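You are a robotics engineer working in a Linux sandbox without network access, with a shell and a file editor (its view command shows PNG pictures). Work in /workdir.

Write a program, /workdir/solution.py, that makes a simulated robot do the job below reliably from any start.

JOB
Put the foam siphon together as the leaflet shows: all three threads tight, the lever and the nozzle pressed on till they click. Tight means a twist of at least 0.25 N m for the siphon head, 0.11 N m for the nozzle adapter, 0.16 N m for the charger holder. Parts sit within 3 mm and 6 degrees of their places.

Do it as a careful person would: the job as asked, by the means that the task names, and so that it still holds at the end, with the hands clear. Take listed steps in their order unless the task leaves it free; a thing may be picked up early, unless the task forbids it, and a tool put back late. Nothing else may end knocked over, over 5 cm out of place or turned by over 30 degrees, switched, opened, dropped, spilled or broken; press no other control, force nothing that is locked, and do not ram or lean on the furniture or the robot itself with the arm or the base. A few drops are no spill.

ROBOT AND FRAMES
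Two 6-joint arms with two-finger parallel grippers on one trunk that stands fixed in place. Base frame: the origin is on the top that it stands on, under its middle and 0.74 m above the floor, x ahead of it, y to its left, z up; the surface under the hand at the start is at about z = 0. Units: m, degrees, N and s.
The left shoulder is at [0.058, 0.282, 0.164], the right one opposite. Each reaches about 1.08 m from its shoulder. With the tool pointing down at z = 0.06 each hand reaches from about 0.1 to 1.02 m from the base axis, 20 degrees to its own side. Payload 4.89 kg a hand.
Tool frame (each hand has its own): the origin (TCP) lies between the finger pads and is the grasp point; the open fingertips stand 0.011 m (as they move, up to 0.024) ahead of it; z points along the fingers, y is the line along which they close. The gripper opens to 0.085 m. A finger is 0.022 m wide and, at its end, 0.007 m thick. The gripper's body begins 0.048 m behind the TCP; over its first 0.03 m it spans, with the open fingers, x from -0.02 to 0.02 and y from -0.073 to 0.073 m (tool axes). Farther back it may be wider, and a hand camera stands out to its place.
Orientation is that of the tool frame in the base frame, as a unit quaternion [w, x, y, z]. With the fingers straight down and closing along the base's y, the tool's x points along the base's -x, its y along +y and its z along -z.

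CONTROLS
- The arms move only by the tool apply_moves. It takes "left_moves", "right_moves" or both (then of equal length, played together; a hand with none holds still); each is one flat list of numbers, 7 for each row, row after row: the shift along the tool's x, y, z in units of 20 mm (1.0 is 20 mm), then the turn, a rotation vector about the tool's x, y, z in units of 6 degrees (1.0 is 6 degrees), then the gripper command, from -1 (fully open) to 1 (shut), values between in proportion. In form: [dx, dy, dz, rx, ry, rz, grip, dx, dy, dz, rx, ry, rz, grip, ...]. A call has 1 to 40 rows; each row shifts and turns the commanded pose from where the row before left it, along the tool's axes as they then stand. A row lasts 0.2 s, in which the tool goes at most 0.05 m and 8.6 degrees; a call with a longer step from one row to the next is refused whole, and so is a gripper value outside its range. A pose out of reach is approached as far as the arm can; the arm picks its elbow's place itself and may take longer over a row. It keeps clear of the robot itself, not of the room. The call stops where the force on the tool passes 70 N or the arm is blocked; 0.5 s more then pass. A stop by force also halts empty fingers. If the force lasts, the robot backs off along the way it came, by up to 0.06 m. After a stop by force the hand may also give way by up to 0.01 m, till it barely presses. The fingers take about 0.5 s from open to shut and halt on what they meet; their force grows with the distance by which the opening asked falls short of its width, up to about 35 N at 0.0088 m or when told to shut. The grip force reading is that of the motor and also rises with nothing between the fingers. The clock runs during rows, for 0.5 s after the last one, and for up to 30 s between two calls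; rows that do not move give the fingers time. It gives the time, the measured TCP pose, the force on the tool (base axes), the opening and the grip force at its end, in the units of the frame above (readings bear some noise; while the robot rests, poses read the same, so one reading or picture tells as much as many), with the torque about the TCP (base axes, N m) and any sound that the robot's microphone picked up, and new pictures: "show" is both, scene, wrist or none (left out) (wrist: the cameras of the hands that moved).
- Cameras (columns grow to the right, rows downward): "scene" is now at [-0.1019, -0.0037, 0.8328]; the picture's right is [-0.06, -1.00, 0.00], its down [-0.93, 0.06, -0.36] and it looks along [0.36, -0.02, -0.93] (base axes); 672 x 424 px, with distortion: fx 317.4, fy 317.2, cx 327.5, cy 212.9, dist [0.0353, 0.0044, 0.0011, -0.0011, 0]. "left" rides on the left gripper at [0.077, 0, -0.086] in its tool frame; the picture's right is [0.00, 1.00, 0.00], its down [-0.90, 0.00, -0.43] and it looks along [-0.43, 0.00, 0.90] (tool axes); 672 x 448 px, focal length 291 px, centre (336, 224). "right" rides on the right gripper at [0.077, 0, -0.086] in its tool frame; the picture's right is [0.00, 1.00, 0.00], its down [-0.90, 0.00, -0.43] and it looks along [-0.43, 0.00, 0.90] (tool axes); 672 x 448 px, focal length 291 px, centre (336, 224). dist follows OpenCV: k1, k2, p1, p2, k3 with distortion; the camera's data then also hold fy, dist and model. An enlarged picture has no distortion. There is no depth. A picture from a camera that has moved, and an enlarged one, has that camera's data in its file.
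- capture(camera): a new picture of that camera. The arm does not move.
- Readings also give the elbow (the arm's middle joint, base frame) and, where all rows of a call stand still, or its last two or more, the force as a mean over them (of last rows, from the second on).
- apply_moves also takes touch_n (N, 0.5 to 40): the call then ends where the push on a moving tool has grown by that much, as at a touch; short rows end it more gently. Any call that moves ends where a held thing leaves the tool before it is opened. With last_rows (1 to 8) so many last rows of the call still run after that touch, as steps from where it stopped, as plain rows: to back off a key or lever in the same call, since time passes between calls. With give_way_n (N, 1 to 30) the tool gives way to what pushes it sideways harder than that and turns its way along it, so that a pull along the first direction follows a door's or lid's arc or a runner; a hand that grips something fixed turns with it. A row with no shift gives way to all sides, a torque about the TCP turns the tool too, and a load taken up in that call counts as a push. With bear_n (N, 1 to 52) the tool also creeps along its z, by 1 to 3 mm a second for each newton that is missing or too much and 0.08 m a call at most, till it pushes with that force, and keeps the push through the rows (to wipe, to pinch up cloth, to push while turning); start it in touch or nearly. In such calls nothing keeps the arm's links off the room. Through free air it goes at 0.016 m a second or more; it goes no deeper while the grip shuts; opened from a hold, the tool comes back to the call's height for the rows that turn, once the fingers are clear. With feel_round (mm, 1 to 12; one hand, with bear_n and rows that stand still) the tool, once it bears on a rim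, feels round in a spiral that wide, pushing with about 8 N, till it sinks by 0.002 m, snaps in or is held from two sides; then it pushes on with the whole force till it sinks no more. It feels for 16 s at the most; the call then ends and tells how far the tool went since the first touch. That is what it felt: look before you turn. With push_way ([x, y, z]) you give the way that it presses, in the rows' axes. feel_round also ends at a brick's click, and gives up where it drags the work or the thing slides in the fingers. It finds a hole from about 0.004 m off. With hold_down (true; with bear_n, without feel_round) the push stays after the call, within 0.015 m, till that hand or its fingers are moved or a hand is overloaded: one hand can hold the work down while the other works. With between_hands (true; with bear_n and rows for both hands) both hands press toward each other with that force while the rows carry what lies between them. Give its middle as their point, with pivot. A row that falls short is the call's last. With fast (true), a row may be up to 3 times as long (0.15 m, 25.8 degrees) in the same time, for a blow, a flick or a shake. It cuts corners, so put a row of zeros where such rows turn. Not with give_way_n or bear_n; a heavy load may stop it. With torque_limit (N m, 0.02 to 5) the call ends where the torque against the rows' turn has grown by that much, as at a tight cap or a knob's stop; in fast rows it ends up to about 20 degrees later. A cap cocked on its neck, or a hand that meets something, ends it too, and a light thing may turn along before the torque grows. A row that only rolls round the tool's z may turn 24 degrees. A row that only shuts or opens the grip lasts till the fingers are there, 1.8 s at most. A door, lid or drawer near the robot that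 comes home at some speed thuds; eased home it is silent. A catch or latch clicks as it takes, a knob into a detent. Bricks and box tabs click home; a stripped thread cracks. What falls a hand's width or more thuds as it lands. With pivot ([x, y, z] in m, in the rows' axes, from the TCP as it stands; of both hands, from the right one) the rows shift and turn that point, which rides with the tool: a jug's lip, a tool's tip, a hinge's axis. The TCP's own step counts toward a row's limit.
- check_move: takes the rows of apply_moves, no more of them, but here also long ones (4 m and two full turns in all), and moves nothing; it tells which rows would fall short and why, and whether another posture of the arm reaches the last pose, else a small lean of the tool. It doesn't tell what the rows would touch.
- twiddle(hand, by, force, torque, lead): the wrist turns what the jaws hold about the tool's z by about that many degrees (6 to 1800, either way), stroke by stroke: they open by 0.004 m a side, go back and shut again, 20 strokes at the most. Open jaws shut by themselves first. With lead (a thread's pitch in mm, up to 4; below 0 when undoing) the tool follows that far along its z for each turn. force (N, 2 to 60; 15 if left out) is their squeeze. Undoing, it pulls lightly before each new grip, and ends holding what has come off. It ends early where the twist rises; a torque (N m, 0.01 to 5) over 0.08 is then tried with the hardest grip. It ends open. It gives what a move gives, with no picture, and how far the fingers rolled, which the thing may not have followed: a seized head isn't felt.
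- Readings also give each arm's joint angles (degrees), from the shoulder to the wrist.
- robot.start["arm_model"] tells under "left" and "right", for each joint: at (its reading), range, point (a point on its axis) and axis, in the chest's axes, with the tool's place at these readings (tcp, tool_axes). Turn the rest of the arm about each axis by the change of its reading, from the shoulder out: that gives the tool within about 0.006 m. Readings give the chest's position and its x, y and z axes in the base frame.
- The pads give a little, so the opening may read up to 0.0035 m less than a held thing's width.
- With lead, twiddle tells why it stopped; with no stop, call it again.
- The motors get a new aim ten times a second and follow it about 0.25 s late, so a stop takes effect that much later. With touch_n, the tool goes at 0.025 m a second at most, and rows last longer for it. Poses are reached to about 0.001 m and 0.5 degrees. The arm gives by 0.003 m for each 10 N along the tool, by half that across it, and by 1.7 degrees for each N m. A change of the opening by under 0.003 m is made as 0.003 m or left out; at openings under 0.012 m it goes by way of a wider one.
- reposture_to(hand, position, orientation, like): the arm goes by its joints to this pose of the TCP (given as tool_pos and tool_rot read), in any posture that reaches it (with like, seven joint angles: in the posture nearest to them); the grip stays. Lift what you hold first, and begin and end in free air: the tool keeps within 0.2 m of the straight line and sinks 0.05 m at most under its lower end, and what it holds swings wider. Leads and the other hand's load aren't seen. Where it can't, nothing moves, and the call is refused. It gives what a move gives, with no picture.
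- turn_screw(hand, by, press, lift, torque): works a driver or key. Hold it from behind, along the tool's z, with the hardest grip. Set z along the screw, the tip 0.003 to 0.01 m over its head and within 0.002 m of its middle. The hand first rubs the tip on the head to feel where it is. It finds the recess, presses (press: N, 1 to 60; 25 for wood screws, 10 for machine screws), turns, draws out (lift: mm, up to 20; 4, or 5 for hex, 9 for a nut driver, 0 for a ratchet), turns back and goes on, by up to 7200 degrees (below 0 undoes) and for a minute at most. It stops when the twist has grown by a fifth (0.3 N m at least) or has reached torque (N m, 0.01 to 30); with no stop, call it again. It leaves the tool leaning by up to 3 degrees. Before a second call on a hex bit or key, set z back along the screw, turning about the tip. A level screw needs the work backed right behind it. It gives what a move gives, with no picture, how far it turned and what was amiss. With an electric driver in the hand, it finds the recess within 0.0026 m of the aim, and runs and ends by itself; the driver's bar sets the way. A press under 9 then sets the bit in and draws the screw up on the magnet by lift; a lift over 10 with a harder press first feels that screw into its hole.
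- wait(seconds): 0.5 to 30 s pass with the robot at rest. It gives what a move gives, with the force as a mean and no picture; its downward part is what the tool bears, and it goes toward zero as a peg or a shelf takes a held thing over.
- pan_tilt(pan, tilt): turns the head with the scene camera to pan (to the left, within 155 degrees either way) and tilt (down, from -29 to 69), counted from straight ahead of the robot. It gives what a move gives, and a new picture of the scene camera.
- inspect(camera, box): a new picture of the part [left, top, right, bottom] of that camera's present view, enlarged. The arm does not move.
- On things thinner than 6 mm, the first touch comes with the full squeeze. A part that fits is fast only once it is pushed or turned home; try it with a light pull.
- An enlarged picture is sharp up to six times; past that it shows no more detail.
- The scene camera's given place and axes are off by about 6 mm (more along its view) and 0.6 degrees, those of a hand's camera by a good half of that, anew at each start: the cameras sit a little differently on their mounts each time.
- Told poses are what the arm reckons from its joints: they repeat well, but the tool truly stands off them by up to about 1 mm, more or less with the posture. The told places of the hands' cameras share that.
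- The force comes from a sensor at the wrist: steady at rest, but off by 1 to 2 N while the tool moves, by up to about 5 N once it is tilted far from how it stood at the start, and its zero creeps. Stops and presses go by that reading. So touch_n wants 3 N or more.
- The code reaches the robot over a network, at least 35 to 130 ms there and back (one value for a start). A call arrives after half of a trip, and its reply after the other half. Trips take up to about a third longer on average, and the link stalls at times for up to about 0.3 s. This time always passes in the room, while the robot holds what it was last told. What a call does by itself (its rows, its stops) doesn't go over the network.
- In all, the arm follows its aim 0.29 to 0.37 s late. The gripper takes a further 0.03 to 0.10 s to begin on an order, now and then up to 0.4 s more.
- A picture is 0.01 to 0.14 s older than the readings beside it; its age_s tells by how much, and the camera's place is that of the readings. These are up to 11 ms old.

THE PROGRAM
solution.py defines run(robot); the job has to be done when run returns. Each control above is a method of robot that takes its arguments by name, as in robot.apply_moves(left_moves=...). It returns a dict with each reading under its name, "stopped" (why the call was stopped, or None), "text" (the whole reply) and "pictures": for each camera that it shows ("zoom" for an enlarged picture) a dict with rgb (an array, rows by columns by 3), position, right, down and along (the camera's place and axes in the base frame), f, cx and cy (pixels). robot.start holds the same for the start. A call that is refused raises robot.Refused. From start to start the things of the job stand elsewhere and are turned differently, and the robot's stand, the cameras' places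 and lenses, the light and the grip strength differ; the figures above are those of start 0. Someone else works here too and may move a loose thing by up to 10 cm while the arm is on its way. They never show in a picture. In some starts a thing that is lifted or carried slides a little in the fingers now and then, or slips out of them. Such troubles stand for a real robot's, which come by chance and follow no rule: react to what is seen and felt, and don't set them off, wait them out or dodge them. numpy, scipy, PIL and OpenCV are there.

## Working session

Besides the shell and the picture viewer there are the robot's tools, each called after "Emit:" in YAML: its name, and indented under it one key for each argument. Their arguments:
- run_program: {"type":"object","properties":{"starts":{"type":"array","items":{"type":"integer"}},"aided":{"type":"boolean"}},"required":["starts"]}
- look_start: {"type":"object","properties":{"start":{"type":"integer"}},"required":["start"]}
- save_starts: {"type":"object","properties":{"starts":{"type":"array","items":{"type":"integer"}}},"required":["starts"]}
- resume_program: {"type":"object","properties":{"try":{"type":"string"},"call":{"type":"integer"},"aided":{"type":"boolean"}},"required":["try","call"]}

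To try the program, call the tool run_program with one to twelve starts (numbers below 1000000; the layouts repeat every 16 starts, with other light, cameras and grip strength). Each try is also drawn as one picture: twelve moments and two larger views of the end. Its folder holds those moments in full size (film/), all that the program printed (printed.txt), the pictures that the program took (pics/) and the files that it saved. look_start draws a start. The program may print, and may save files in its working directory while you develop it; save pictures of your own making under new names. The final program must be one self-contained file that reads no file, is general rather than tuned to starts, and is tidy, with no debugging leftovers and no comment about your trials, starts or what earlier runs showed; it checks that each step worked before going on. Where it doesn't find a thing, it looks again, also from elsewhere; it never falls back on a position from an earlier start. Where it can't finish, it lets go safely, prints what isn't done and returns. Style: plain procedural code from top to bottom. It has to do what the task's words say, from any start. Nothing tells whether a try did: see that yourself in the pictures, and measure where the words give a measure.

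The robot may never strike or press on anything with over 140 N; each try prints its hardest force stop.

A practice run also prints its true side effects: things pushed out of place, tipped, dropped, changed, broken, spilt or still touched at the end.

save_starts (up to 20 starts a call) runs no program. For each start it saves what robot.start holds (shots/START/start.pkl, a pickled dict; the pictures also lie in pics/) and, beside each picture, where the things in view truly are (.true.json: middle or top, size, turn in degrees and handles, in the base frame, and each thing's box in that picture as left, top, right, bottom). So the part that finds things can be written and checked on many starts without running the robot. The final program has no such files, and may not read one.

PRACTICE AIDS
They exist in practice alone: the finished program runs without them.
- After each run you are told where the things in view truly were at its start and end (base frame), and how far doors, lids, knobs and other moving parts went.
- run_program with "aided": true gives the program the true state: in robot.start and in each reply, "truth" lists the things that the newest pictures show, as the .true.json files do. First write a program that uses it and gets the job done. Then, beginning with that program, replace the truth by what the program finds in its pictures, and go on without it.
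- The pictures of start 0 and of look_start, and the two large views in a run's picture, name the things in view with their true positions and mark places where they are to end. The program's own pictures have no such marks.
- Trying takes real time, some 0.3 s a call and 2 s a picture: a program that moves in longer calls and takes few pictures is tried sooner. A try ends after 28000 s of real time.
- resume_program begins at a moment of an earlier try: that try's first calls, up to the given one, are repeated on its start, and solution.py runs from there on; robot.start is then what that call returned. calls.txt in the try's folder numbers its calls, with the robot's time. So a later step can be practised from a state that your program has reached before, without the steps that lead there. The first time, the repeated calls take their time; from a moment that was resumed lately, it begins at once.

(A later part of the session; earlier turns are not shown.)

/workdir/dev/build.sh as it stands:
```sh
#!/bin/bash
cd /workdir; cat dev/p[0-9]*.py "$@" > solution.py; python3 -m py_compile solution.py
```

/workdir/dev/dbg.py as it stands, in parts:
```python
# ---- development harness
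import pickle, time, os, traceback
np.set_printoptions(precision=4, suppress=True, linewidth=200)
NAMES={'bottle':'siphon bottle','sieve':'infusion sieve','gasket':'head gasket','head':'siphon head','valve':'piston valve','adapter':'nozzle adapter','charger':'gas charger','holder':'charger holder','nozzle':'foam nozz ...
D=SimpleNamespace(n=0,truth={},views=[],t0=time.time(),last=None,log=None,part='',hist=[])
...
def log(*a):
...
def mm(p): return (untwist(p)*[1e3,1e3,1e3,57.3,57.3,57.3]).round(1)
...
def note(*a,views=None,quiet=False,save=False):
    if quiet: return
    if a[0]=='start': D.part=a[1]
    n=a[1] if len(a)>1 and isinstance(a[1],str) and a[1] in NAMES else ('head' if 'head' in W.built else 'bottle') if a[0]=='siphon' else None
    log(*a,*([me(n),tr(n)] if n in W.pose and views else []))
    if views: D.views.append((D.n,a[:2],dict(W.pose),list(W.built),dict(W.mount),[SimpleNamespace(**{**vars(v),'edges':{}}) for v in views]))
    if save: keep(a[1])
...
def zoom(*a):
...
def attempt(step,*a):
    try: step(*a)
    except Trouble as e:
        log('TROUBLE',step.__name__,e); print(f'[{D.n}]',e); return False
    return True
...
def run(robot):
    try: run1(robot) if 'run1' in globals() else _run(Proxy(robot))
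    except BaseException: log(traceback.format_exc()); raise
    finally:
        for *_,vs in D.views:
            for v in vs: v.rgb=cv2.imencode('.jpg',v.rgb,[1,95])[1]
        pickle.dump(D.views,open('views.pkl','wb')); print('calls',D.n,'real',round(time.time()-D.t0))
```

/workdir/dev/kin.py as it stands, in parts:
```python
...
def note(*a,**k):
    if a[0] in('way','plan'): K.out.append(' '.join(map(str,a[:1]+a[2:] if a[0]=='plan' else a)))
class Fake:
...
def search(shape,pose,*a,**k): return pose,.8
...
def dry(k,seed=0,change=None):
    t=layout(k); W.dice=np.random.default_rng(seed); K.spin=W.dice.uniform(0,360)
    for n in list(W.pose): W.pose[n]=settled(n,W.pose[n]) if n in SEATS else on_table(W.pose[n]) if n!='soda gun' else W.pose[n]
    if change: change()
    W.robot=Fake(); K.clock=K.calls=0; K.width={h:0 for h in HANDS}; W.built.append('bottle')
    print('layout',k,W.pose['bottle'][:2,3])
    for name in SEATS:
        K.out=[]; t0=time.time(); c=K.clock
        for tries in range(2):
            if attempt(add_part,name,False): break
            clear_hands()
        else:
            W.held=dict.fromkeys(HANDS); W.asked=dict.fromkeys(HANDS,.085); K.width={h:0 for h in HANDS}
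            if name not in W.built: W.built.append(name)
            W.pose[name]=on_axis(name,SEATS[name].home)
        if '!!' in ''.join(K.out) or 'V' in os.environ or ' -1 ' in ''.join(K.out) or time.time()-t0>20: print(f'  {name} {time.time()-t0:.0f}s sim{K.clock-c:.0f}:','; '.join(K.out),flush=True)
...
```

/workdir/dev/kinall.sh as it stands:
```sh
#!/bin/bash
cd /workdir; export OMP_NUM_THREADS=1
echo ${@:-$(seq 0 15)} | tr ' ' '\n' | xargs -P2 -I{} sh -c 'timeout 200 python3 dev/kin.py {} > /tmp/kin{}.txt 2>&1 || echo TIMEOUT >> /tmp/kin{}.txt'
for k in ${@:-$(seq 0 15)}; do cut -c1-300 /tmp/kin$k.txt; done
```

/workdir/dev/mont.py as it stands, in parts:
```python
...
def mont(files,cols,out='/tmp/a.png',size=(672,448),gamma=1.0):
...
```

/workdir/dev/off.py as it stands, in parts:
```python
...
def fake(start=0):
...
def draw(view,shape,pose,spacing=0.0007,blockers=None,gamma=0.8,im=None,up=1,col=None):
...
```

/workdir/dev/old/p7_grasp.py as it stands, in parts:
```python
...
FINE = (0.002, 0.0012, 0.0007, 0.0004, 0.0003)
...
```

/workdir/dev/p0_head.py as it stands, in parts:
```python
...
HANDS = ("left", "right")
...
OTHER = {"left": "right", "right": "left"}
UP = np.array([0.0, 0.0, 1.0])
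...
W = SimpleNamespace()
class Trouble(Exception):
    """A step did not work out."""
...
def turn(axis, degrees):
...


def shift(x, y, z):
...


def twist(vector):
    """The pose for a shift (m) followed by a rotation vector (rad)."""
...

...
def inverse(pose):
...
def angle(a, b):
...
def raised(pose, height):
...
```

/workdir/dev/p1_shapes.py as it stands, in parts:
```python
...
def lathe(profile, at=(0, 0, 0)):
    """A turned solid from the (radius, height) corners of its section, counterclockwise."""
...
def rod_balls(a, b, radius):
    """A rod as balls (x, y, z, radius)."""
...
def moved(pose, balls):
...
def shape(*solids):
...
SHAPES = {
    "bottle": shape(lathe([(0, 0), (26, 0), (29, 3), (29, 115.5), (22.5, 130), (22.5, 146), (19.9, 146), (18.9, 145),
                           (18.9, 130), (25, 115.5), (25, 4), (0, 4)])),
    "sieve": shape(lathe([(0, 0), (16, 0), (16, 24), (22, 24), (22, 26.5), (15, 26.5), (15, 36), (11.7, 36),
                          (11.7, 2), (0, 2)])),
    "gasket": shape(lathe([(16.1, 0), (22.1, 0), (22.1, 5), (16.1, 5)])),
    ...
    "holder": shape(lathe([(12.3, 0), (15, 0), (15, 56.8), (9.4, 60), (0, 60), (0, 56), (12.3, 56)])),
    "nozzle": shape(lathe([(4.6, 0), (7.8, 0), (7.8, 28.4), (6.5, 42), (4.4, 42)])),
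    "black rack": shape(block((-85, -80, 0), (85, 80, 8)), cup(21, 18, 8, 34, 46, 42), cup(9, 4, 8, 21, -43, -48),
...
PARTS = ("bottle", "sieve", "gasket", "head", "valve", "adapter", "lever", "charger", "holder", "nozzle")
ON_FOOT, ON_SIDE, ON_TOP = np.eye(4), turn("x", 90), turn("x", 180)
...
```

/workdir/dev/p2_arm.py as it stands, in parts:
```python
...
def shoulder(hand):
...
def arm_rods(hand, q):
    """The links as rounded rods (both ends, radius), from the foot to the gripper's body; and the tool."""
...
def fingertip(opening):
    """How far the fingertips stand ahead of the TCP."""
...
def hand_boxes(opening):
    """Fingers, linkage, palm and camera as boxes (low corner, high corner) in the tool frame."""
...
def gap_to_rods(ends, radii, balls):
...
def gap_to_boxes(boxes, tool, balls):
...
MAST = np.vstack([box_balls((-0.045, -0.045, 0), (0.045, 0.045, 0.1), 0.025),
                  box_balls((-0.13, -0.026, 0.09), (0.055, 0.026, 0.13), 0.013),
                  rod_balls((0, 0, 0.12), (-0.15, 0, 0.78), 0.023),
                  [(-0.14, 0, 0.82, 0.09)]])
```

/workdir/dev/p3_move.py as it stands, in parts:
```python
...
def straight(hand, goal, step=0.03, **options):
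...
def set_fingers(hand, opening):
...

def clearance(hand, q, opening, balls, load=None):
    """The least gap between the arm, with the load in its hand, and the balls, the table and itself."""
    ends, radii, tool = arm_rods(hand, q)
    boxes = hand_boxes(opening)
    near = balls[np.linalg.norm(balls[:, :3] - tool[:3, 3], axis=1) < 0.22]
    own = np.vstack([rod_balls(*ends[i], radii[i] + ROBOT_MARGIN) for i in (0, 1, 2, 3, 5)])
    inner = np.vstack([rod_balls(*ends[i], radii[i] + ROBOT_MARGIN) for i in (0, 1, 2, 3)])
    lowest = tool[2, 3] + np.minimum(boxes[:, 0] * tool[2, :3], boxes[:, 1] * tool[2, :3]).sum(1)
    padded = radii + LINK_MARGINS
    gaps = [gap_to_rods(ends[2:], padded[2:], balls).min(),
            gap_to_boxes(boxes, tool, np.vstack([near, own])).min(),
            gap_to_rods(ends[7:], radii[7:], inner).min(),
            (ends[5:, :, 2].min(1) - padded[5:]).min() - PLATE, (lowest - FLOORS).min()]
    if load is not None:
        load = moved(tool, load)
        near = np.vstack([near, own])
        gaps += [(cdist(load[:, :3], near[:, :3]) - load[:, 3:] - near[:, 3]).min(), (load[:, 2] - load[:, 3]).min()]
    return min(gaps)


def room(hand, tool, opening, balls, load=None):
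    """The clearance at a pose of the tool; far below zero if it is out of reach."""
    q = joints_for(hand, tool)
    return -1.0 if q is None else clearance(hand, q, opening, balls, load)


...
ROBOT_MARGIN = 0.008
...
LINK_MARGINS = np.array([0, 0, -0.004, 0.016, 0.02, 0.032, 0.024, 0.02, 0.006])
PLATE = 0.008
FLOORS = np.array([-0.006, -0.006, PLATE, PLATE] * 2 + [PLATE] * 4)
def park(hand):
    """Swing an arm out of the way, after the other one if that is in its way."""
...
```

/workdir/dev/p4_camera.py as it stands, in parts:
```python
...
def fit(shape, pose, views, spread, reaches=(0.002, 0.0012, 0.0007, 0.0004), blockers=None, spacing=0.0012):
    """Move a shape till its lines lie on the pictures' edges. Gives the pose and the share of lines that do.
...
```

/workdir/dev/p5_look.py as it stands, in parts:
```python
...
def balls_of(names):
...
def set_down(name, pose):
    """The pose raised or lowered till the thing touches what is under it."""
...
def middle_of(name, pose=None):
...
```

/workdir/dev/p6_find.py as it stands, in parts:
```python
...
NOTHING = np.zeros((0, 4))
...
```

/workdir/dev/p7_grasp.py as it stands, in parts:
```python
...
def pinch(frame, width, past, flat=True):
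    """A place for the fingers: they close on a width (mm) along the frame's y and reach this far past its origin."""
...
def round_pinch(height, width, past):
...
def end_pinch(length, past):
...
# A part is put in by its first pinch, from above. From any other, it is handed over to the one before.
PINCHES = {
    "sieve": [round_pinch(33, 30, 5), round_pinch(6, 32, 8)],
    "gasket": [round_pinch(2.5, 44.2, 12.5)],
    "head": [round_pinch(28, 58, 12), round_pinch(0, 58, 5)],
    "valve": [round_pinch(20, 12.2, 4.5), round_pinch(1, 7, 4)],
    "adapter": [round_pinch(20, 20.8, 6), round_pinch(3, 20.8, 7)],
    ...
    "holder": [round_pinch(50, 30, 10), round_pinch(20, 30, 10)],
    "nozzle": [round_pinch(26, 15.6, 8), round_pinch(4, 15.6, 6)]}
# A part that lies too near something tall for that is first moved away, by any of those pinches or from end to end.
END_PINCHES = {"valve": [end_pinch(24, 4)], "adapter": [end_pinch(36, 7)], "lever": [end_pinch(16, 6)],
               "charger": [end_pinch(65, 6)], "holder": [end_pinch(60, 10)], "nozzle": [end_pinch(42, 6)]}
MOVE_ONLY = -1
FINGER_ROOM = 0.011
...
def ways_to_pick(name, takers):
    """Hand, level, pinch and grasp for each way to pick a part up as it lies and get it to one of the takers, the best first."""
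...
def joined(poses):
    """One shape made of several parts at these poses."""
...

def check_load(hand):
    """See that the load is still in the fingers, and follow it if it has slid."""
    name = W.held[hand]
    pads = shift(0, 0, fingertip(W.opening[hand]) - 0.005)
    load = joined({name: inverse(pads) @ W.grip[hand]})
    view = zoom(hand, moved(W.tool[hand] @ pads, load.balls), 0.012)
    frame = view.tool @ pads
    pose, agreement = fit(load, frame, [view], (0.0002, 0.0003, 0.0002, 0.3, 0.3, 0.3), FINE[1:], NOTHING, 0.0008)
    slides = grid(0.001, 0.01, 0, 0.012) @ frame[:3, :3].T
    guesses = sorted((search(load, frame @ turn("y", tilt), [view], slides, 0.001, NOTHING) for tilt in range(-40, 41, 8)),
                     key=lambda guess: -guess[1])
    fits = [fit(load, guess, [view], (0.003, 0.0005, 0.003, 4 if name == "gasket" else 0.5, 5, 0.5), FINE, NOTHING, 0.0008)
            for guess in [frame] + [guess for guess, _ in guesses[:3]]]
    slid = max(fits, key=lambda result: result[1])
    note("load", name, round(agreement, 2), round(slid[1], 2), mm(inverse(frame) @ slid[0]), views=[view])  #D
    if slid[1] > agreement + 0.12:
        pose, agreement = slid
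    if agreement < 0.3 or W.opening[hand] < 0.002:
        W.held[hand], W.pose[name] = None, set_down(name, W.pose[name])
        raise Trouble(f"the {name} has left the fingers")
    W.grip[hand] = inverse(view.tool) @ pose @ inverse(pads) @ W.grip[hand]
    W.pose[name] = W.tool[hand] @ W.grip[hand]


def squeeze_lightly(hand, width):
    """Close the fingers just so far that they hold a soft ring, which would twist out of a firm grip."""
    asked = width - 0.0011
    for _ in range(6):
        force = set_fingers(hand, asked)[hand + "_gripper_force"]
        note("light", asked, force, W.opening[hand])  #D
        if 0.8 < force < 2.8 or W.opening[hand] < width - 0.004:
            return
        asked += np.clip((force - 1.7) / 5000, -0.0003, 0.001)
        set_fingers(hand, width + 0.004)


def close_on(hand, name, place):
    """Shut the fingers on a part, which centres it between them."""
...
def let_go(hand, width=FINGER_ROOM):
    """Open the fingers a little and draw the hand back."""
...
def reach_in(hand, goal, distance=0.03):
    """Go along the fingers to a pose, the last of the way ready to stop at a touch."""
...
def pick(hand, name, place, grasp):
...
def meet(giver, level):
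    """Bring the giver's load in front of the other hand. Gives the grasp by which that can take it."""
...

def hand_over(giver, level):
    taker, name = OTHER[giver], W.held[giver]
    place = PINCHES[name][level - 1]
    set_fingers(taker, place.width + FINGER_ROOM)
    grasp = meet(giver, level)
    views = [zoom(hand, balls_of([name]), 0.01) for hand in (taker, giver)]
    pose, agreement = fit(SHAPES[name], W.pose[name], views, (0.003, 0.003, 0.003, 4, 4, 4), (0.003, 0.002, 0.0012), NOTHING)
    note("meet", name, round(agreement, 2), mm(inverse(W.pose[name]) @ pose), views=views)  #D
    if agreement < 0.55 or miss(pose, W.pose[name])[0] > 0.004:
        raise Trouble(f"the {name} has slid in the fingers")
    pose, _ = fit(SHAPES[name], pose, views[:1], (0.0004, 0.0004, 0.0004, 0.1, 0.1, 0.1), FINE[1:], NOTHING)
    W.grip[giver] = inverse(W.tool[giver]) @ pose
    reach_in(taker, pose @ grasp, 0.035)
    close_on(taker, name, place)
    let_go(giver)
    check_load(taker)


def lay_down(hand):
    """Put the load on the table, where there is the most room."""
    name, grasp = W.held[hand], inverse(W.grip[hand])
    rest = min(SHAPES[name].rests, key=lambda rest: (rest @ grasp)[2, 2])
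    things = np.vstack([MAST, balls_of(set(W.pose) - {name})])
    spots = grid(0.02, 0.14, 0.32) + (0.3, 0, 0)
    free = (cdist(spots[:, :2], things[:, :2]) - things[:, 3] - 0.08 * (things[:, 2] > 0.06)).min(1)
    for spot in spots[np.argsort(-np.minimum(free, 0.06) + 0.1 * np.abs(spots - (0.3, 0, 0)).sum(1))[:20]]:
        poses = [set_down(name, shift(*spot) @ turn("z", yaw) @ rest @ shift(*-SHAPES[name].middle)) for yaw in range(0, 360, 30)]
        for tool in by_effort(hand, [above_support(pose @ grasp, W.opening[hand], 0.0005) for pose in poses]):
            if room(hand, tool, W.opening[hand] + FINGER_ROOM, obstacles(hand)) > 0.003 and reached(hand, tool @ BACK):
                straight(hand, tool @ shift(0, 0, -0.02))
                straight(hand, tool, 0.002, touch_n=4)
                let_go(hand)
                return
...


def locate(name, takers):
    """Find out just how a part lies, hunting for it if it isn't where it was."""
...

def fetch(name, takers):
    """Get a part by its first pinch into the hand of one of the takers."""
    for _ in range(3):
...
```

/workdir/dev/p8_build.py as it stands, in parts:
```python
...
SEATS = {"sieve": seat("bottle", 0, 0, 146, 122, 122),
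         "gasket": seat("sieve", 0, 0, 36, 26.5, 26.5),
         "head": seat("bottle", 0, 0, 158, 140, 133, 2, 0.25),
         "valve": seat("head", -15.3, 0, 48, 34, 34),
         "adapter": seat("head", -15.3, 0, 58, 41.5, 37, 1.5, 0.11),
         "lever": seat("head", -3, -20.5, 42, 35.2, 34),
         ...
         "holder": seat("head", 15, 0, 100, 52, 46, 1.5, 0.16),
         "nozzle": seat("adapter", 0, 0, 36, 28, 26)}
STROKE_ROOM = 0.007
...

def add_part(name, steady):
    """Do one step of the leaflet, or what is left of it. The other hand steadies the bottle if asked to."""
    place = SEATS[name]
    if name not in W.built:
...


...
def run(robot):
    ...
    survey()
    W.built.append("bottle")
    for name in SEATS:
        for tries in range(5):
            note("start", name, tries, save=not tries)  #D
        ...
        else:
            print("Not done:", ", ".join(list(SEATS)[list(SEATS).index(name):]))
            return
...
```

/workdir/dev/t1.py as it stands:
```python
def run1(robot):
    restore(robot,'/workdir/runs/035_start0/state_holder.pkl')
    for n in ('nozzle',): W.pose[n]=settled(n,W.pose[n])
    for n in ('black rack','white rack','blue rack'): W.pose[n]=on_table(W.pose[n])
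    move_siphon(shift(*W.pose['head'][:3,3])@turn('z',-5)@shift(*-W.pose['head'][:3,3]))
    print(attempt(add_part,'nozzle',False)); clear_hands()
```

Emit:
resume_program:
  try: "035_start0"
  call: 611
  aided: true

```text
start 0: the program ran to its end; ended at 1212 s after 48 calls; force stops 0; side effects: none; picture: runs/038_start0/film.png
truly, at the start (base frame, m): siphon bottle middle [0.295, 0.043, 0.073], turned -170.0 degrees; infusion sieve middle [0.38, 0.203, 0.018], turned -84.0 degrees; head gasket middle [0.24, 0.15, 0.023], turned 90.0 degrees; piston valve middle [0.178, 0.19, 0.012], turned 179.0 degrees; gas charger middle [0.144, -0.162, 0.033], turned 38.0 degrees; siphon head middle [0.087, 0.148, 0.028], turned 38.0 degrees; nozzle adapter middle [0.205, -0.216, 0.011], turned 28.0 degrees; siphon lever middle [0.406, 0.116, 0.008], turned -36.0 degrees; charger holder middle [0.161, 0.053, 0.015], turned -117.0 degrees; foam nozzle middle [0.111, -0.018, 0.008], turned 63.0 degrees; siphon leaflet middle [0.587, 0.032, 0.133], turned -90.0 degrees; gun valve middle [0.347, -0.401, 0.029], turned 90.0 degrees
truly, at the end (base frame, m): siphon bottle middle [0.295, 0.045, 0.073], turned -175.0 degrees; head gasket middle [0.24, 0.15, 0.022], turned 90.0 degrees; siphon head middle [0.295, 0.045, 0.161], turned -168.0 degrees; nozzle adapter middle [0.31, 0.048, 0.188], turned -29.0 degrees; siphon lever middle [0.29, 0.083, 0.168], turned -168.0 degrees; charger holder middle [0.28, 0.041, 0.209], turned 57.0 degrees; foam nozzle middle [0.183, -0.096, 0.008], turned 94.0 degrees
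[650] the nozzle has slid in the fingers
False
calls 659 real 100
```

```bash
cd /workdir; cat runs/038_start0/log.txt
```

```text
[618 1113s] close nozzle [0.79 0.79 0.79 0.79 0.67 0.67 0.67] [111.2 -18.2   7.8] yaw153 tilt90 T@618[111 -18   8] yaw63 tilt90
[618 1113s] way right -1 15 42
[621 1119s] hover nozzle 0.89 [-0.2 -0.1  0.1 -0.   0.  -0.3] [111.2 -18.2   7.8] yaw153 tilt90 T@621[111 -18   8] yaw63 tilt90
[625 1124s] MOVED nozzle [0.111, -0.018, 0.008] 624 [0.124, -0.026, 0.066] 90
[626 1126s] load nozzle 0.82 0.9 [  1.5  -0.7  -1.9  -0.3 -23.8  -0. ] [124.5 -25.8  66. ] yaw153 tilt90 T@626[124 -26  66] yaw124 tilt90
[627 1126s] MOVED nozzle [0.124, -0.026, 0.066] 626 [0.193, -0.108, 0.065] 90
[628 1127s] MOVED nozzle [0.193, -0.108, 0.065] 627 [0.184, -0.103, 0.027] 90
[629 1129s] MOVED nozzle [0.184, -0.103, 0.027] 628 [0.18, -0.1, 0.008] 90
[636 1146s] close nozzle [0.81 0.81 0.81 0.75 0.6  0.58 0.58] [178.8 -99.1   7.8] yaw150 tilt90 T@636[179 -99   8] yaw150 tilt90
[636 1146s] way right 1 1 16
[639 1151s] hover nozzle 0.63 [-0.  -0.1  0.  -0.   0.   0.3] [178.8 -99.1   7.8] yaw150 tilt90 T@639[179 -99   8] yaw150 tilt90
[643 1156s] MOVED nozzle [0.179, -0.099, 0.008] 642 [0.179, -0.099, 0.068] 90
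[644 1157s] load nozzle 0.47 0.6 [ 2.4  0.  -5.1 -0.   4.5 -0.4] [179.3 -99.1  67.6] yaw150 tilt90 T@644[179 -99  68] yaw150 tilt90
[646 1158s] MOVED nozzle [0.179, -0.099, 0.068] 645 [0.362, -0.094, 0.111] 56
[650 1175s] meet nozzle 0.89 [-1.3 -3.7  2.4 -2.8  1.7  0.2] [363.  -98.3 112.2] yaw-167 tilt60 T@650[362 -94 111] yaw-82 tilt56
[650 1175s] TROUBLE add_part the nozzle has slid in the fingers
[653 1186s] MOVED nozzle [0.362, -0.094, 0.111] 652 [0.182, -0.124, 0.071] 86
[654 1192s] MOVED nozzle [0.182, -0.124, 0.071] 653 [0.179, -0.11, 0.033] 87
[655 1194s] MOVED nozzle [0.179, -0.11, 0.033] 654 [0.178, -0.102, 0.014] 86
[656 1197s] MOVED nozzle [0.178, -0.102, 0.014] 655 [0.183, -0.096, 0.008] 90
```

```bash
cd /workdir; export OMP_NUM_THREADS=1; cat > dev/show.py <<'E'
# show.py run call... : draws the noted views with the believed pose
exec(open('/workdir/dev/off.py').read())
def load_views(run):
    V=pickle.load(open(glob.glob(f'runs/{run}*')[0]+'/views.pkl','rb'))
    for *_,vs in V:
        for v in vs: v.rgb=cv2.imdecode(v.rgb,1)
    return V
if __name__=='__main__':
    fake(0); files=[]
    for n,tag,pose,built,mount,vs in load_views(sys.argv[1]):
        if str(n) in sys.argv[2:] or str(tag[0]) in sys.argv[2:]:
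            W.pose,W.mount=pose,mount
            for v in vs:
                im=None
                for name in ([tag[1]] if tag[1] in SHAPES else built): im=draw(v,SHAPES[name],pose[name],0.0012,NOTHING,im=im)
                f=f'/tmp/s/{n}_{tag[0]}_{len(files)}.png'; os.makedirs('/tmp/s',exist_ok=True); cv2.imwrite(f,im); files.append(f)
    os.system(f'python3 dev/mont.py {min(len(files),2 if len(files)<5 else 3)} {640 if len(files)<5 else 440} 1 '+' '.join(files))
E
python3 dev/show.py 038 636 639 644
```

```text
(no output)
```

View /tmp/a.png

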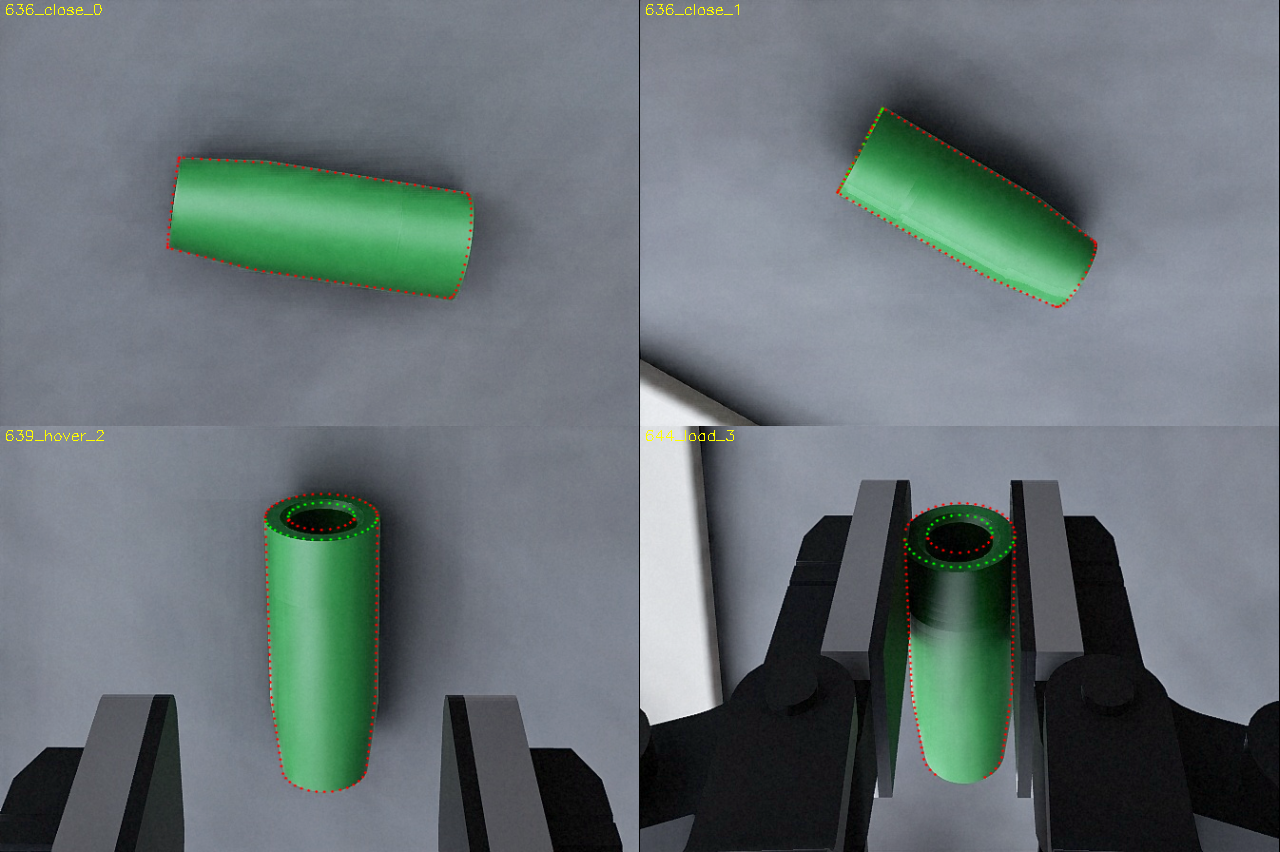

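```bash
cd /workdir; export OMP_NUM_THREADS=1; cat > /tmp/a.py <<'E'
__name__='x'
exec(open('/workdir/dev/show.py').read())
from scipy.optimize import minimize
fake(0); V=[x for x in load_views('038') if x[1][1]=='nozzle']; W.mount=V[0][4]
groups=[([v for x in V if x[0] in (618,621) for v in x[5]],V[0][2]['nozzle']),([v for x in V if x[0] in (636,639) for v in x[5]],[x for x in V if x[0]==636][0][2]['nozzle']),([v for x in V if x[0]==650 for v in x[5]],[x for x in V if x[0]==650][0][2]['nozzle']@twist([-.0013,-.0037,.0024,-.05,.03,0]))]
def mk(p): return shape(lathe([(p[0],0),(p[1],0),(p[1],p[2]),(p[3],p[4]),(p[5],p[4]),(p[6],1)]))
def f(p):
    s=mk(p); return np.mean([fit(s,pose,vs,(.001,.001,.001,2,2,2),(.001,.0005,.0003,.0002),NOTHING)[1] for vs,pose in groups])
p=np.array([5.2,7.9,28.4,6.5,42,4.2,4.2]); best=f(p)
for it in range(2):
  for i,st in enumerate([.2,.1,1,.15,.2,.2,.2]):
    for d in (st,-st):
        while True:
            c=p.copy(); c[i]+=d; r=f(c)
            if r>best+.001: p,best=c,r
            else: break
  print(p,best)
E
python3 /tmp/a.py
```

```text
[ 5.6  8.  28.4  6.5 42.   4.4  4.8] 0.5875632979541853
[ 5.6  8.1 29.4  6.5 42.2  4.4  4.8] 0.6269326135958654
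```

```bash
cd /workdir; export OMP_NUM_THREADS=1; python3 - <<'E'
p='dev/p1_shapes.py'; s=open(p).read()
s=s.replace('lathe([(4.6, 0), (7.8, 0), (7.8, 28.4), (6.5, 42), (4.4, 42)])','lathe([(5.6, 0), (8, 0), (8, 29.4), (6.5, 42), (4.4, 42), (4.6, 1)])')
open(p,'w').write(s)
p='dev/p7_grasp.py'; s=open(p).read()
s=s.replace('round_pinch(26, 15.6, 8), round_pinch(4, 15.6, 6)','round_pinch(26, 16, 8), round_pinch(4, 16, 6)')
old=s[s.index('def check_load(hand):'):s.index('def squeeze_lightly')]
new='''def check_load(hand):
    """See that the load is still in the fingers, and follow it if it has slid down or swung between them."""
    name = W.held[hand]
    pads = shift(0, 0, fingertip(W.opening[hand]) - 0.005) @ turn("y", -37)  # with z along the camera's line of sight
    load = joined({name: inverse(pads) @ W.grip[hand]})
    view = zoom(hand, moved(W.tool[hand] @ pads, load.balls), 0.012)
    frame = view.tool @ pads
    pose, agreement = fit(load, frame, [view], (0.0002, 0.0003, 0.0001, 0.3, 0.3, 0.3), FINE[1:], NOTHING, 0.0008)
    slides = np.arange(-0.006, 0.016, 0.001)[:, None] * (frame[2, 1] * frame[:3, 1] - UP)
    guesses = sorted((search(load, frame @ turn("y", swing), [view], slides, 0.001, NOTHING) for swing in range(-40, 41, 8)),
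                     key=lambda guess: -guess[1])
    loose = 4 if name == "gasket" else 0.5
    fits = [fit(load, guess, [view], (0.002, 0.0004, 0.0002, loose, 4, loose), FINE, NOTHING, 0.0008)
            for guess in [frame] + [guess for guess, _ in guesses[:3]]]
    slid = max(fits, key=lambda result: result[1])
    note("load", name, round(agreement, 2), round(slid[1], 2), mm(pads @ inverse(frame) @ slid[0] @ inverse(pads)), views=[view])  #D
    if slid[1] > agreement + 0.12:
        pose, agreement = slid
    if agreement < 0.3 or W.opening[hand] < 0.002:
        W.held[hand], W.pose[name] = None, set_down(name, W.pose[name])
        raise Trouble(f"the {name} has left the fingers")
    W.grip[hand] = inverse(view.tool) @ pose @ inverse(pads) @ W.grip[hand]
    W.pose[name] = W.tool[hand] @ W.grip[hand]


'''
s=s.replace(old,new)
old=s[s.index('def hand_over('):s.index('def lay_down')]
new='''def hand_over(giver, level):
    """Pass a load to the other hand, once both cameras have seen how it sits."""
    taker, name = OTHER[giver], W.held[giver]
    place = PINCHES[name][level - 1]
    set_fingers(taker, place.width + FINGER_ROOM)
    for _ in range(3):
        grasp = meet(giver, level)
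        expected = W.pose[name]
        check_load(giver)
        views = [zoom(hand, balls_of([name]), 0.01) for hand in (taker, giver)]
        pose, agreement = fit(SHAPES[name], W.pose[name], views, (0.003, 0.003, 0.003, 4, 4, 4), (0.003, 0.002, 0.0012), NOTHING)
        note("meet", name, round(agreement, 2), mm(inverse(expected) @ pose), views=views)  #D
        if agreement < 0.55:
            break
        pose, _ = fit(SHAPES[name], pose, views[:1], (0.0004, 0.0004, 0.0004, 0.1, 0.1, 0.1), FINE[1:], NOTHING)
        W.pose[name], W.grip[giver] = pose, inverse(W.tool[giver]) @ pose
        if np.linalg.norm(middle_of(name) - middle_of(name, expected)) < 0.0025:
            reach_in(taker, pose @ grasp, 0.035)
            close_on(taker, name, place)
            let_go(giver)
            return check_load(taker)
    raise Trouble(f"the {name} doesn't sit still in the fingers")


'''
s=s.replace(old,new)
open(p,'w').write(s)
p='dev/dbg.py'; s=open(p).read()
s=s.replace("if a[0]=='start': D.part=a[1]","if a[0] in('start','close'): D.part=a[1]")
open(p,'w').write(s)
E
dev/build.sh dev/dbg.py dev/t1.py
```

```text
(no output)
```

Emit:
resume_program:
  try: "035_start0"
  call: 611
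  aided: true

```text
start 0: the program ran to its end; ended at 1238 s after 68 calls; force stops 0; side effects: none; picture: runs/039_start0/film.png
truly, at the start (base frame, m): siphon bottle middle [0.295, 0.043, 0.073], turned -170.0 degrees; infusion sieve middle [0.38, 0.203, 0.018], turned -84.0 degrees; head gasket middle [0.24, 0.15, 0.023], turned 90.0 degrees; piston valve middle [0.178, 0.19, 0.012], turned 179.0 degrees; gas charger middle [0.144, -0.162, 0.033], turned 38.0 degrees; siphon head middle [0.087, 0.148, 0.028], turned 38.0 degrees; nozzle adapter middle [0.205, -0.216, 0.011], turned 28.0 degrees; siphon lever middle [0.406, 0.116, 0.008], turned -36.0 degrees; charger holder middle [0.161, 0.053, 0.015], turned -117.0 degrees; foam nozzle middle [0.111, -0.018, 0.008], turned 63.0 degrees; siphon leaflet middle [0.587, 0.032, 0.133], turned -90.0 degrees; gun valve middle [0.347, -0.401, 0.029], turned 90.0 degrees
truly, at the end (base frame, m): siphon bottle middle [0.295, 0.045, 0.073], turned -175.0 degrees; head gasket middle [0.24, 0.15, 0.022], turned 90.0 degrees; siphon head middle [0.295, 0.045, 0.161], turned -168.0 degrees; nozzle adapter middle [0.309, 0.048, 0.188], turned -28.0 degrees; siphon lever middle [0.289, 0.084, 0.168], turned -168.0 degrees; charger holder middle [0.28, 0.042, 0.209], turned 57.0 degrees; foam nozzle middle [0.31, 0.048, 0.222], turned 41.0 degrees
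[673] the nozzle isn't home
False
calls 679 real 144
```

```bash
cd /workdir; cat runs/039_start0/log.txt
```

```text
[618 1113s] close nozzle [0.88 0.88 0.88 0.88 0.66 0.66 0.66] [111.3 -18.2   8. ] yaw153 tilt90 T@618[111 -18   8] yaw63 tilt90
[618 1113s] way right -1 15 42
[621 1119s] hover nozzle 0.93 [-0.1 -0.3  0.   0.  -0.  -0. ] [111.3 -18.2   8. ] yaw153 tilt90 T@621[111 -18   8] yaw63 tilt90
[626 1125s] load nozzle 0.9 0.91 [ 11.3   0.4   4.9   0.3 -40.   -0. ] [125.  -25.6  66.3] yaw153 tilt90 T@626[125 -26  66] yaw148 tilt90
[636 1145s] close nozzle [0.88 0.88 0.88 0.63 0.62 0.62 0.61] [175.7 -97.    8. ] yaw150 tilt90 T@636[175 -97   8] yaw150 tilt90
[636 1145s] way right 1 0 16
[639 1150s] hover nozzle 0.84 [-0.  -0.   0.  -0.1  0.  -0.1] [175.7 -97.    8. ] yaw150 tilt90 T@639[175 -97   8] yaw150 tilt90
[644 1157s] load nozzle 0.64 0.66 [-0.5 -0.  -1.  -0.   1.2  0.7] [175.1 -96.9  67.8] yaw150 tilt90 T@644[175 -97  68] yaw149 tilt91
[649 1174s] load nozzle 0.68 0.69 [-0.1  0.3 -0.1  0.   0.4  0.1] [363.3 -99.6 111.5] yaw178 tilt58 T@649[ 363 -100  111] yaw-129 tilt58
[651 1174s] meet nozzle 0.9 [ 0.4  0.3 -0.8  0.2  0.5 -0. ] [363.1 -99.6 111.5] yaw178 tilt58 T@651[ 363 -100  111] yaw-129 tilt58
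[657 1183s] load nozzle 0.67 0.67 [-0.2  0.2 -0.1  0.3 -0.4 -0. ] [ 363.  -100.1  111.7] yaw178 tilt58 T@657[ 363 -100  112] yaw-129 tilt58
[657 1183s] plan nozzle left 160 (180, 0) True
[659 1191s] siphon 0.44 [0.  0.3 0.4] [294.9  44.9 161.3] yaw-168 tilt0 T@659[295  45 161] yaw-168 tilt0
[665 1205s] siphon 0.45 [ 0.1 -0.6  0.1] [294.9  44.6 161.3] yaw-168 tilt0 T@665[295  45 161] yaw-168 tilt0
[666 1205s] load nozzle 0.74 0.74 [-0.1 -0.   0.1 -0.  -0.2  0. ] [349.4  41.7 284.7] yaw-9 tilt0 T@666[349  42 284] yaw40 tilt0
[670 1212s] in nozzle [ 0.1  0.3 30.9  0.1 -0.1  0.3]
[673 1216s] siphon 0.55 [ 0.  -0.2  0. ] [294.8  45.1 161.3] yaw-168 tilt0 T@673[295  45 161] yaw-168 tilt0
[673 1216s] seat nozzle 0.81 [-0.1 -0.3 30.8 -0.4  0.9 -0. ] [309.9  48.3 222.2] yaw-8 tilt1 T@673[310  48 222] yaw41 tilt1
[673 1216s] TROUBLE add_part the nozzle isn't home
```

```bash
cd /workdir; sed -i 's/seat("adapter", 0, 0, 36, 28, 26)/seat("adapter", 0, 0, 36, 31, 26)/' dev/p8_build.py; dev/build.sh dev/dbg.py dev/t1.py
```

```text
(no output)
```

Emit:
resume_program:
  try: "035_start0"
  call: 611
  aided: true

```text
start 0: the program ran to its end; ended at 1248 s after 74 calls; force stops 0; side effects: none; picture: runs/040_start0/film.png
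truly, at the start (base frame, m): siphon bottle middle [0.295, 0.043, 0.073], turned -170.0 degrees; infusion sieve middle [0.38, 0.203, 0.018], turned -84.0 degrees; head gasket middle [0.24, 0.15, 0.023], turned 90.0 degrees; piston valve middle [0.178, 0.19, 0.012], turned 179.0 degrees; gas charger middle [0.144, -0.162, 0.033], turned 38.0 degrees; siphon head middle [0.087, 0.148, 0.028], turned 38.0 degrees; nozzle adapter middle [0.205, -0.216, 0.011], turned 28.0 degrees; siphon lever middle [0.406, 0.116, 0.008], turned -36.0 degrees; charger holder middle [0.161, 0.053, 0.015], turned -117.0 degrees; foam nozzle middle [0.111, -0.018, 0.008], turned 63.0 degrees; siphon leaflet middle [0.587, 0.032, 0.133], turned -90.0 degrees; gun valve middle [0.347, -0.401, 0.029], turned 90.0 degrees
truly, at the end (base frame, m): siphon bottle middle [0.295, 0.045, 0.073], turned -175.0 degrees; head gasket middle [0.24, 0.15, 0.022], turned 90.0 degrees; siphon head middle [0.295, 0.045, 0.161], turned -168.0 degrees; nozzle adapter middle [0.31, 0.048, 0.188], turned -29.0 degrees; siphon lever middle [0.29, 0.084, 0.168], turned -168.0 degrees; charger holder middle [0.28, 0.042, 0.209], turned 57.0 degrees; foam nozzle middle [0.31, 0.048, 0.217], turned -112.0 degrees
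True
calls 685 real 179
```

```bash
cd /workdir; tail -14 runs/040_start0/log.txt
```

```text
[648 1172s] load nozzle 0.75 0.76 [-0.   0.  -0.1  0.   0.2 -0. ] [396.1 151.1 128.8] yaw-163 tilt33 T@648[396 151 128] yaw-95 tilt32
[650 1172s] meet nozzle 0.94 [ 0.6 -0.4 -0.5 -0.4 -0.4 -0. ] [396.1 151.1 128.8] yaw-163 tilt33 T@650[396 151 128] yaw-95 tilt32
[656 1180s] load nozzle 0.72 0.72 [ 0.   0.1 -0.   0.2 -0.7  0. ] [395.9 151.3 127.7] yaw-163 tilt32 T@656[396 151 128] yaw-95 tilt32
[656 1180s] plan nozzle left 340 (180, 0) True
[658 1184s] siphon 0.46 [0.2 0.3 0.2] [294.9  44.9 161.3] yaw-168 tilt0 T@658[295  45 161] yaw-168 tilt0
[664 1198s] siphon 0.48 [-0.2 -0.7 -0.1] [294.8  44.6 161.3] yaw-168 tilt0 T@664[295  45 161] yaw-168 tilt0
[665 1198s] load nozzle 0.71 0.71 [-0.   0.   0.   0.  -0.1 -0. ] [350.3  41.9 285.2] yaw172 tilt0 T@665[350  42 285] yaw-113 tilt0
[669 1205s] in nozzle [-0.3 -0.  30.8 -0.   0.3  0.2]
[672 1208s] siphon 0.54 [-0.   0.2  0.1] [294.9  45.3 161.3] yaw-168 tilt0 T@672[295  45 161] yaw-168 tilt0
[672 1208s] seat nozzle 0.82 [ 0.3  0.2 31.5  0.4  0.2 -0. ] [309.5  48.2 222.8] yaw172 tilt0 T@672[310  48 222] yaw-113 tilt0
[677 1219s] HEARD snap
[677 1224s] press 18 10.1 snap
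[679 1225s] siphon 0.52 [-0.1  0.5  0. ] [294.9  45.2 161.3] yaw-168 tilt0 T@679[295  45 161] yaw-168 tilt0
[679 1225s] seat nozzle 0.96 [ 0.2 -0.1 26.3  0.1 -0.3  0. ] [310.   47.9 217.7] yaw172 tilt0 T@679[310  48 217] yaw-112 tilt0
```

```bash
cd /workdir
python3 - <<'E'
p='dev/p7_grasp.py'; s=open(p).read()
s=s.replace('''PINCHES = {
    "sieve"''','''PINCHES = {
    "bottle": [],
    "sieve"''')
old=s[s.index('# A part that lies too near'):s.index('MOVE_ONLY = -1')]
new='''# A part that is too near something tall is first moved away, by any of those pinches or by these.
MOVING_PINCHES = {"bottle": [round_pinch(138, 45, 7.5), round_pinch(85, 58, 10)], "valve": [end_pinch(24, 4)],
                  "adapter": [end_pinch(36, 7)], "lever": [end_pinch(16, 6)], "charger": [end_pinch(65, 6)],
                  "holder": [end_pinch(60, 10)], "nozzle": [end_pinch(42, 6)]}
'''
s=s.replace(old,new).replace('END_PINCHES','MOVING_PINCHES')
s=s.replace('''    rest = min(SHAPES[name].rests, key=lambda rest: (rest @ grasp)[2, 2])
    things = np.vstack([MAST, balls_of(set(W.pose) - {name})])
''','''    rest = ON_FOOT if name == "bottle" else min(SHAPES[name].rests, key=lambda rest: (rest @ grasp)[2, 2])
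    things = np.vstack([MAST, balls_of(set(W.pose) - {name})] + [(*shoulder(arm), 0.18) for arm in HANDS])
''')
s=s.replace('''                straight(hand, tool, 0.002, touch_n=4)
''','''                straight(hand, raised(tool, -0.001), 0.002, touch_n=4)
                note("laid", name, spot)  #D
''')
old=s[s.index('def fetch('):]
new='''def pick_up(name, takers):
    """Find a part and pick it up in the best way there is. Gives the hand and the level of its pinch."""
    locate(name, takers)
    for hand, level, place, grasp in ways_to_pick(name, takers):
        note("way", hand, level, round(angle((W.pose[name] @ grasp)[:3, 2], -UP)), round(place.width * 1000))  #D
        park(OTHER[hand])
        pick(hand, name, place, grasp)
        return hand, level
    raise Trouble(f"no way to take hold of the {name}")


def fetch(name, takers):
    """Get a part by its first pinch into the hand of one of the takers."""
    hand, level = pick_up(name, takers)
    if level == MOVE_ONLY:
        lay_down(hand)
        hand, level = pick_up(name, takers)
    if level == MOVE_ONLY:
        raise Trouble(f"the {name} can't be got into a fit grip")
    for level in range(level, 0, -1):
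        hand_over(hand, level)
        hand = OTHER[hand]
'''
s=s.replace(old,new)
open(p,'w').write(s)
p='dev/p8_build.py'; s=open(p).read()
s=s.replace('''def add_part(name, steady):
    """Do one step of the leaflet, or what is left of it. The other hand steadies the bottle if asked to."""
''','''def stand_bottle():
    """See that the bottle stands well in front of the robot, clear of its mast and shoulders."""
    if "bottle" not in W.pose or W.pose["bottle"][0, 3] < 0.17 or W.pose["bottle"][2, 2] < 0.99:
        lay_down(pick_up("bottle", HANDS)[0])
        locate("bottle", HANDS)
    if W.pose["bottle"][2, 2] < 0.99:
        raise Trouble("the bottle has fallen over")
    W.pose["bottle"] = shift(*W.pose["bottle"][:2, 3], 0)
    W.built.append("bottle")


def add_part(name, steady):
    """Do one step of the leaflet, or what is left of it. The other hand steadies the bottle if asked to."""
    if name == "bottle":
        return stand_bottle()
''')
s=s.replace('''    W.built.append("bottle")
    for name in SEATS:
''','''    for name in PARTS:
''').replace('", ".join(list(SEATS)[list(SEATS).index(name):])','", ".join(PARTS[PARTS.index(name):])')
open(p,'w').write(s)
p='dev/kin.py'; s=open(p).read()
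s=s.replace("; W.built.append('bottle')","").replace("for name in SEATS:\n        K.out","for name in PARTS:\n        K.out").replace("in('way','plan')","in('way','plan','laid')")
open(p,'w').write(s)
E
dev/kinall.sh
```

```text
layout 0 [0.2948 0.043 ]
  nozzle 7s sim109: way right -1 15 42; laid nozzle [ 0.18 -0.1   0.  ]; way right 1 0 16; plan left 240 (180, 0) True
layout 1 [0.3243 0.1074]
  adapter 5s sim52: !!no way to take hold of the adapter; !!no way to take hold of the adapter
  holder 24s sim70: way right 1 10 30; plan left 160 (340, 160) True; !!no free way for the left arm; plan left 140 (340, 160) True; !!no free way for the right arm; plan left 220 (340, 160) True; !!no free way for the right arm; plan left 320 (340, 160) True; !!no free way for the right arm; !!no r
  nozzle 9s sim0: !!no free way for the right arm; !!no free way for the right arm; !!no free way for the right arm; !!no free way for the right arm
layout 2 [0.3076 0.015 ]
  adapter 7s sim156: way left -1 31 36; laid adapter [ 0.38 -0.22  0.  ]; way left 1 0 21; plan right 200 (220, 140) True
  holder 6s sim173: way left -1 12 30; laid holder [ 0.38 -0.22  0.  ]; way left 1 0 30; plan right 220 (360, 180) True
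layout 3 [0.1246 0.1003]
  bottle 8s sim48: way right -1 0 45; laid bottle [ 0.3 -0.2  0. ]
  adapter 6s sim166: way left -1 6 36; laid adapter [0.18 0.   0.  ]; way right 1 0 21; plan left 180 (40, -40) True
  holder 9s sim194: way right -1 0 30; laid holder [0.3  0.16 0.  ]; way right -1 0 60; !!the holder can't be got into a fit grip; laid holder [0.3  0.16 0.  ]; way left 1 0 30; plan right 60 (220, 40) True
layout 4 [0.2978 0.0496]
layout 5 [ 0.3838 -0.0796]
layout 6 [0.2236 0.0365]
layout 7 [0.2717 0.0553]
  nozzle 8s sim101: way right -1 4 16; laid nozzle [ 0.34 -0.1   0.  ]; way right 1 0 16; plan left 200 (180, 0) True
layout 8 [ 0.3066 -0.0488]
  adapter 7s sim159: way left -1 41 21; laid adapter [0.18 0.1  0.  ]; way left 0 0 21; plan left 200 (220, 140) True
  nozzle 8s sim138: way right -1 13 42; laid nozzle [0.18 0.1  0.  ]; way left 1 0 16; plan right 170 (180, 0) True
layout 9 [0.1317 0.098 ]
  bottle 8s sim44: way right -1 0 45; laid bottle [0.34 0.26 0.  ]
layout 10 [0.0256 0.1708]
  bottle 17s sim38: way left -1 0 45; laid bottle [ 0.3 -0.2  0. ]
layout 11 [ 0.1381 -0.1412]
  bottle 8s sim45: way left -1 0 45; laid bottle [0.28 0.02 0.  ]
  adapter 6s sim184: way right -1 14 21; laid adapter [ 0.36 -0.28  0.  ]; way left 1 0 21; plan right 20 (220, 140) True
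  lever 3s sim112: way left -1 10 4; laid lever [ 0.36 -0.28  0.  ]; way left 1 0 4; plan right 0 (180, 0) True
layout 12 [0.0593 0.1247]
  bottle 8s sim42: way left -1 0 45; laid bottle [ 0.3  -0.18  0.  ]
layout 13 [0.1153 0.0833]
  bottle 8s sim63: way right -1 0 45; laid bottle [ 0.28 -0.18  0.  ]
layout 14 [0.3908 0.0449]
layout 15 [0.3918 0.0745]
  lever 3s sim119: way right -1 0 16; laid lever [0.22 0.04 0.  ]; way right 1 0 4; plan left 0 (180, 0) True
  nozzle 5s sim106: way right -1 2 42; laid nozzle [0.22 0.04 0.  ]; way right 1 0 16; plan left 140 (180, 0) True
```

```bash
cd /workdir; python3 - <<'E'
p='dev/p3_move.py'; s=open(p).read()
old=s[s.index('def clearance('):s.index('def room(')]
new='''def clearance(hand, q, opening, balls, load=None):
    """The least gap between the arm, with the load in its hand, and the balls or the table. Below zero if it meets itself."""
    ends, radii, tool = arm_rods(hand, q)
    boxes, padded = hand_boxes(opening), radii + LINK_MARGINS
    near = balls[np.linalg.norm(balls[:, :3] - tool[:3, 3], axis=1) < 0.22]
    inner = np.vstack([rod_balls(*ends[i], radii[i] + ROBOT_MARGIN) for i in (0, 1, 2, 3)])
    own = np.vstack([inner, rod_balls(*ends[5], radii[5] + ROBOT_MARGIN)])
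    if min(gap_to_boxes(boxes, tool, own).min(), gap_to_rods(ends[7:], radii[7:], inner).min()) < 0:
        return -1.0
    lowest = tool[2, 3] + np.minimum(boxes[:, 0] * tool[2, :3], boxes[:, 1] * tool[2, :3]).sum(1)
    gaps = [gap_to_rods(ends[2:], padded[2:], balls).min(), gap_to_boxes(boxes, tool, near).min(initial=1),
            (ends[5:, :, 2].min(1) - padded[5:]).min() - PLATE, (lowest - FLOORS).min()]
    if load is not None:
        load, near = moved(tool, load), np.vstack([near, own])
        gaps += [(cdist(load[:, :3], near[:, :3]) - load[:, 3:] - near[:, 3]).min(), (load[:, 2] - load[:, 3]).min()]
    return min(gaps)


'''
s=s.replace(old,new)
open(p,'w').write(s)
p='dev/dbg.py'; s=open(p).read()
s=s.replace("[SimpleNamespace(**{**vars(v),'edges':{}}) for v in views]","[SimpleNamespace(**{**vars(v),'edges':{},'rgb':cv2.imencode('.jpg',v.rgb,[1,95])[1]}) for v in views]")
s=s.replace('''        for *_,vs in D.views:
            for v in vs: v.rgb=cv2.imencode('.jpg',v.rgb,[1,95])[1]
''','')
s=s.replace("log('TROUBLE',step.__name__,e); print(f'[{D.n}]',e); return False","log('TROUBLE',step.__name__,e); return False")
s=s.replace("import pickle, time, os, traceback","import pickle, time, os, traceback\ncv2.setNumThreads(1)")
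open(p,'w').write(s)
E
grep -n "THREADS" dev/p0_head.py; dev/kinall.sh 1 3 6 9 | cut -c1-200; dev/build.sh dev/dbg.py; free -m
```

```text
layout 1 [0.3243 0.1074]
  adapter 5s sim52: !!no way to take hold of the adapter; !!no way to take hold of the adapter
  lever 7s sim329: way left 2 6 16; plan left 0 (180, 0) True; !!no free way for the left arm; plan left 0 (180, 0) True; !!no free way for the left arm; plan left 0 (180, 0) True; !!no free way for t
  holder 7s sim221: way right 1 10 30; plan left 160 (340, 160) True; !!no free way for the left arm; plan left 200 (340, 160) True; !!no free way for the left arm; plan left 260 (340, 160) True
layout 3 [0.1246 0.1003]
  bottle 8s sim48: way right -1 0 45; laid bottle [ 0.3 -0.2  0. ]
  adapter 7s sim205: way left -1 6 36; laid adapter [0.18 0.   0.  ]; way right 1 0 21; plan left 0 (40, -40) True
  holder 8s sim189: way right -1 0 30; laid holder [0.3  0.16 0.  ]; way right -1 0 60; !!the holder can't be got into a fit grip; laid holder [0.3  0.16 0.  ]; way left 1 0 30; plan right 60 (220, 40
layout 6 [0.2236 0.0365]
layout 9 [0.1317 0.098 ]
  bottle 7s sim44: way right -1 0 45; laid bottle [0.34 0.26 0.  ]
               total        used        free      shared  buff/cache   available
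Mem:            3984         332        3557          13         316        3651
Swap:              0           0           0
```

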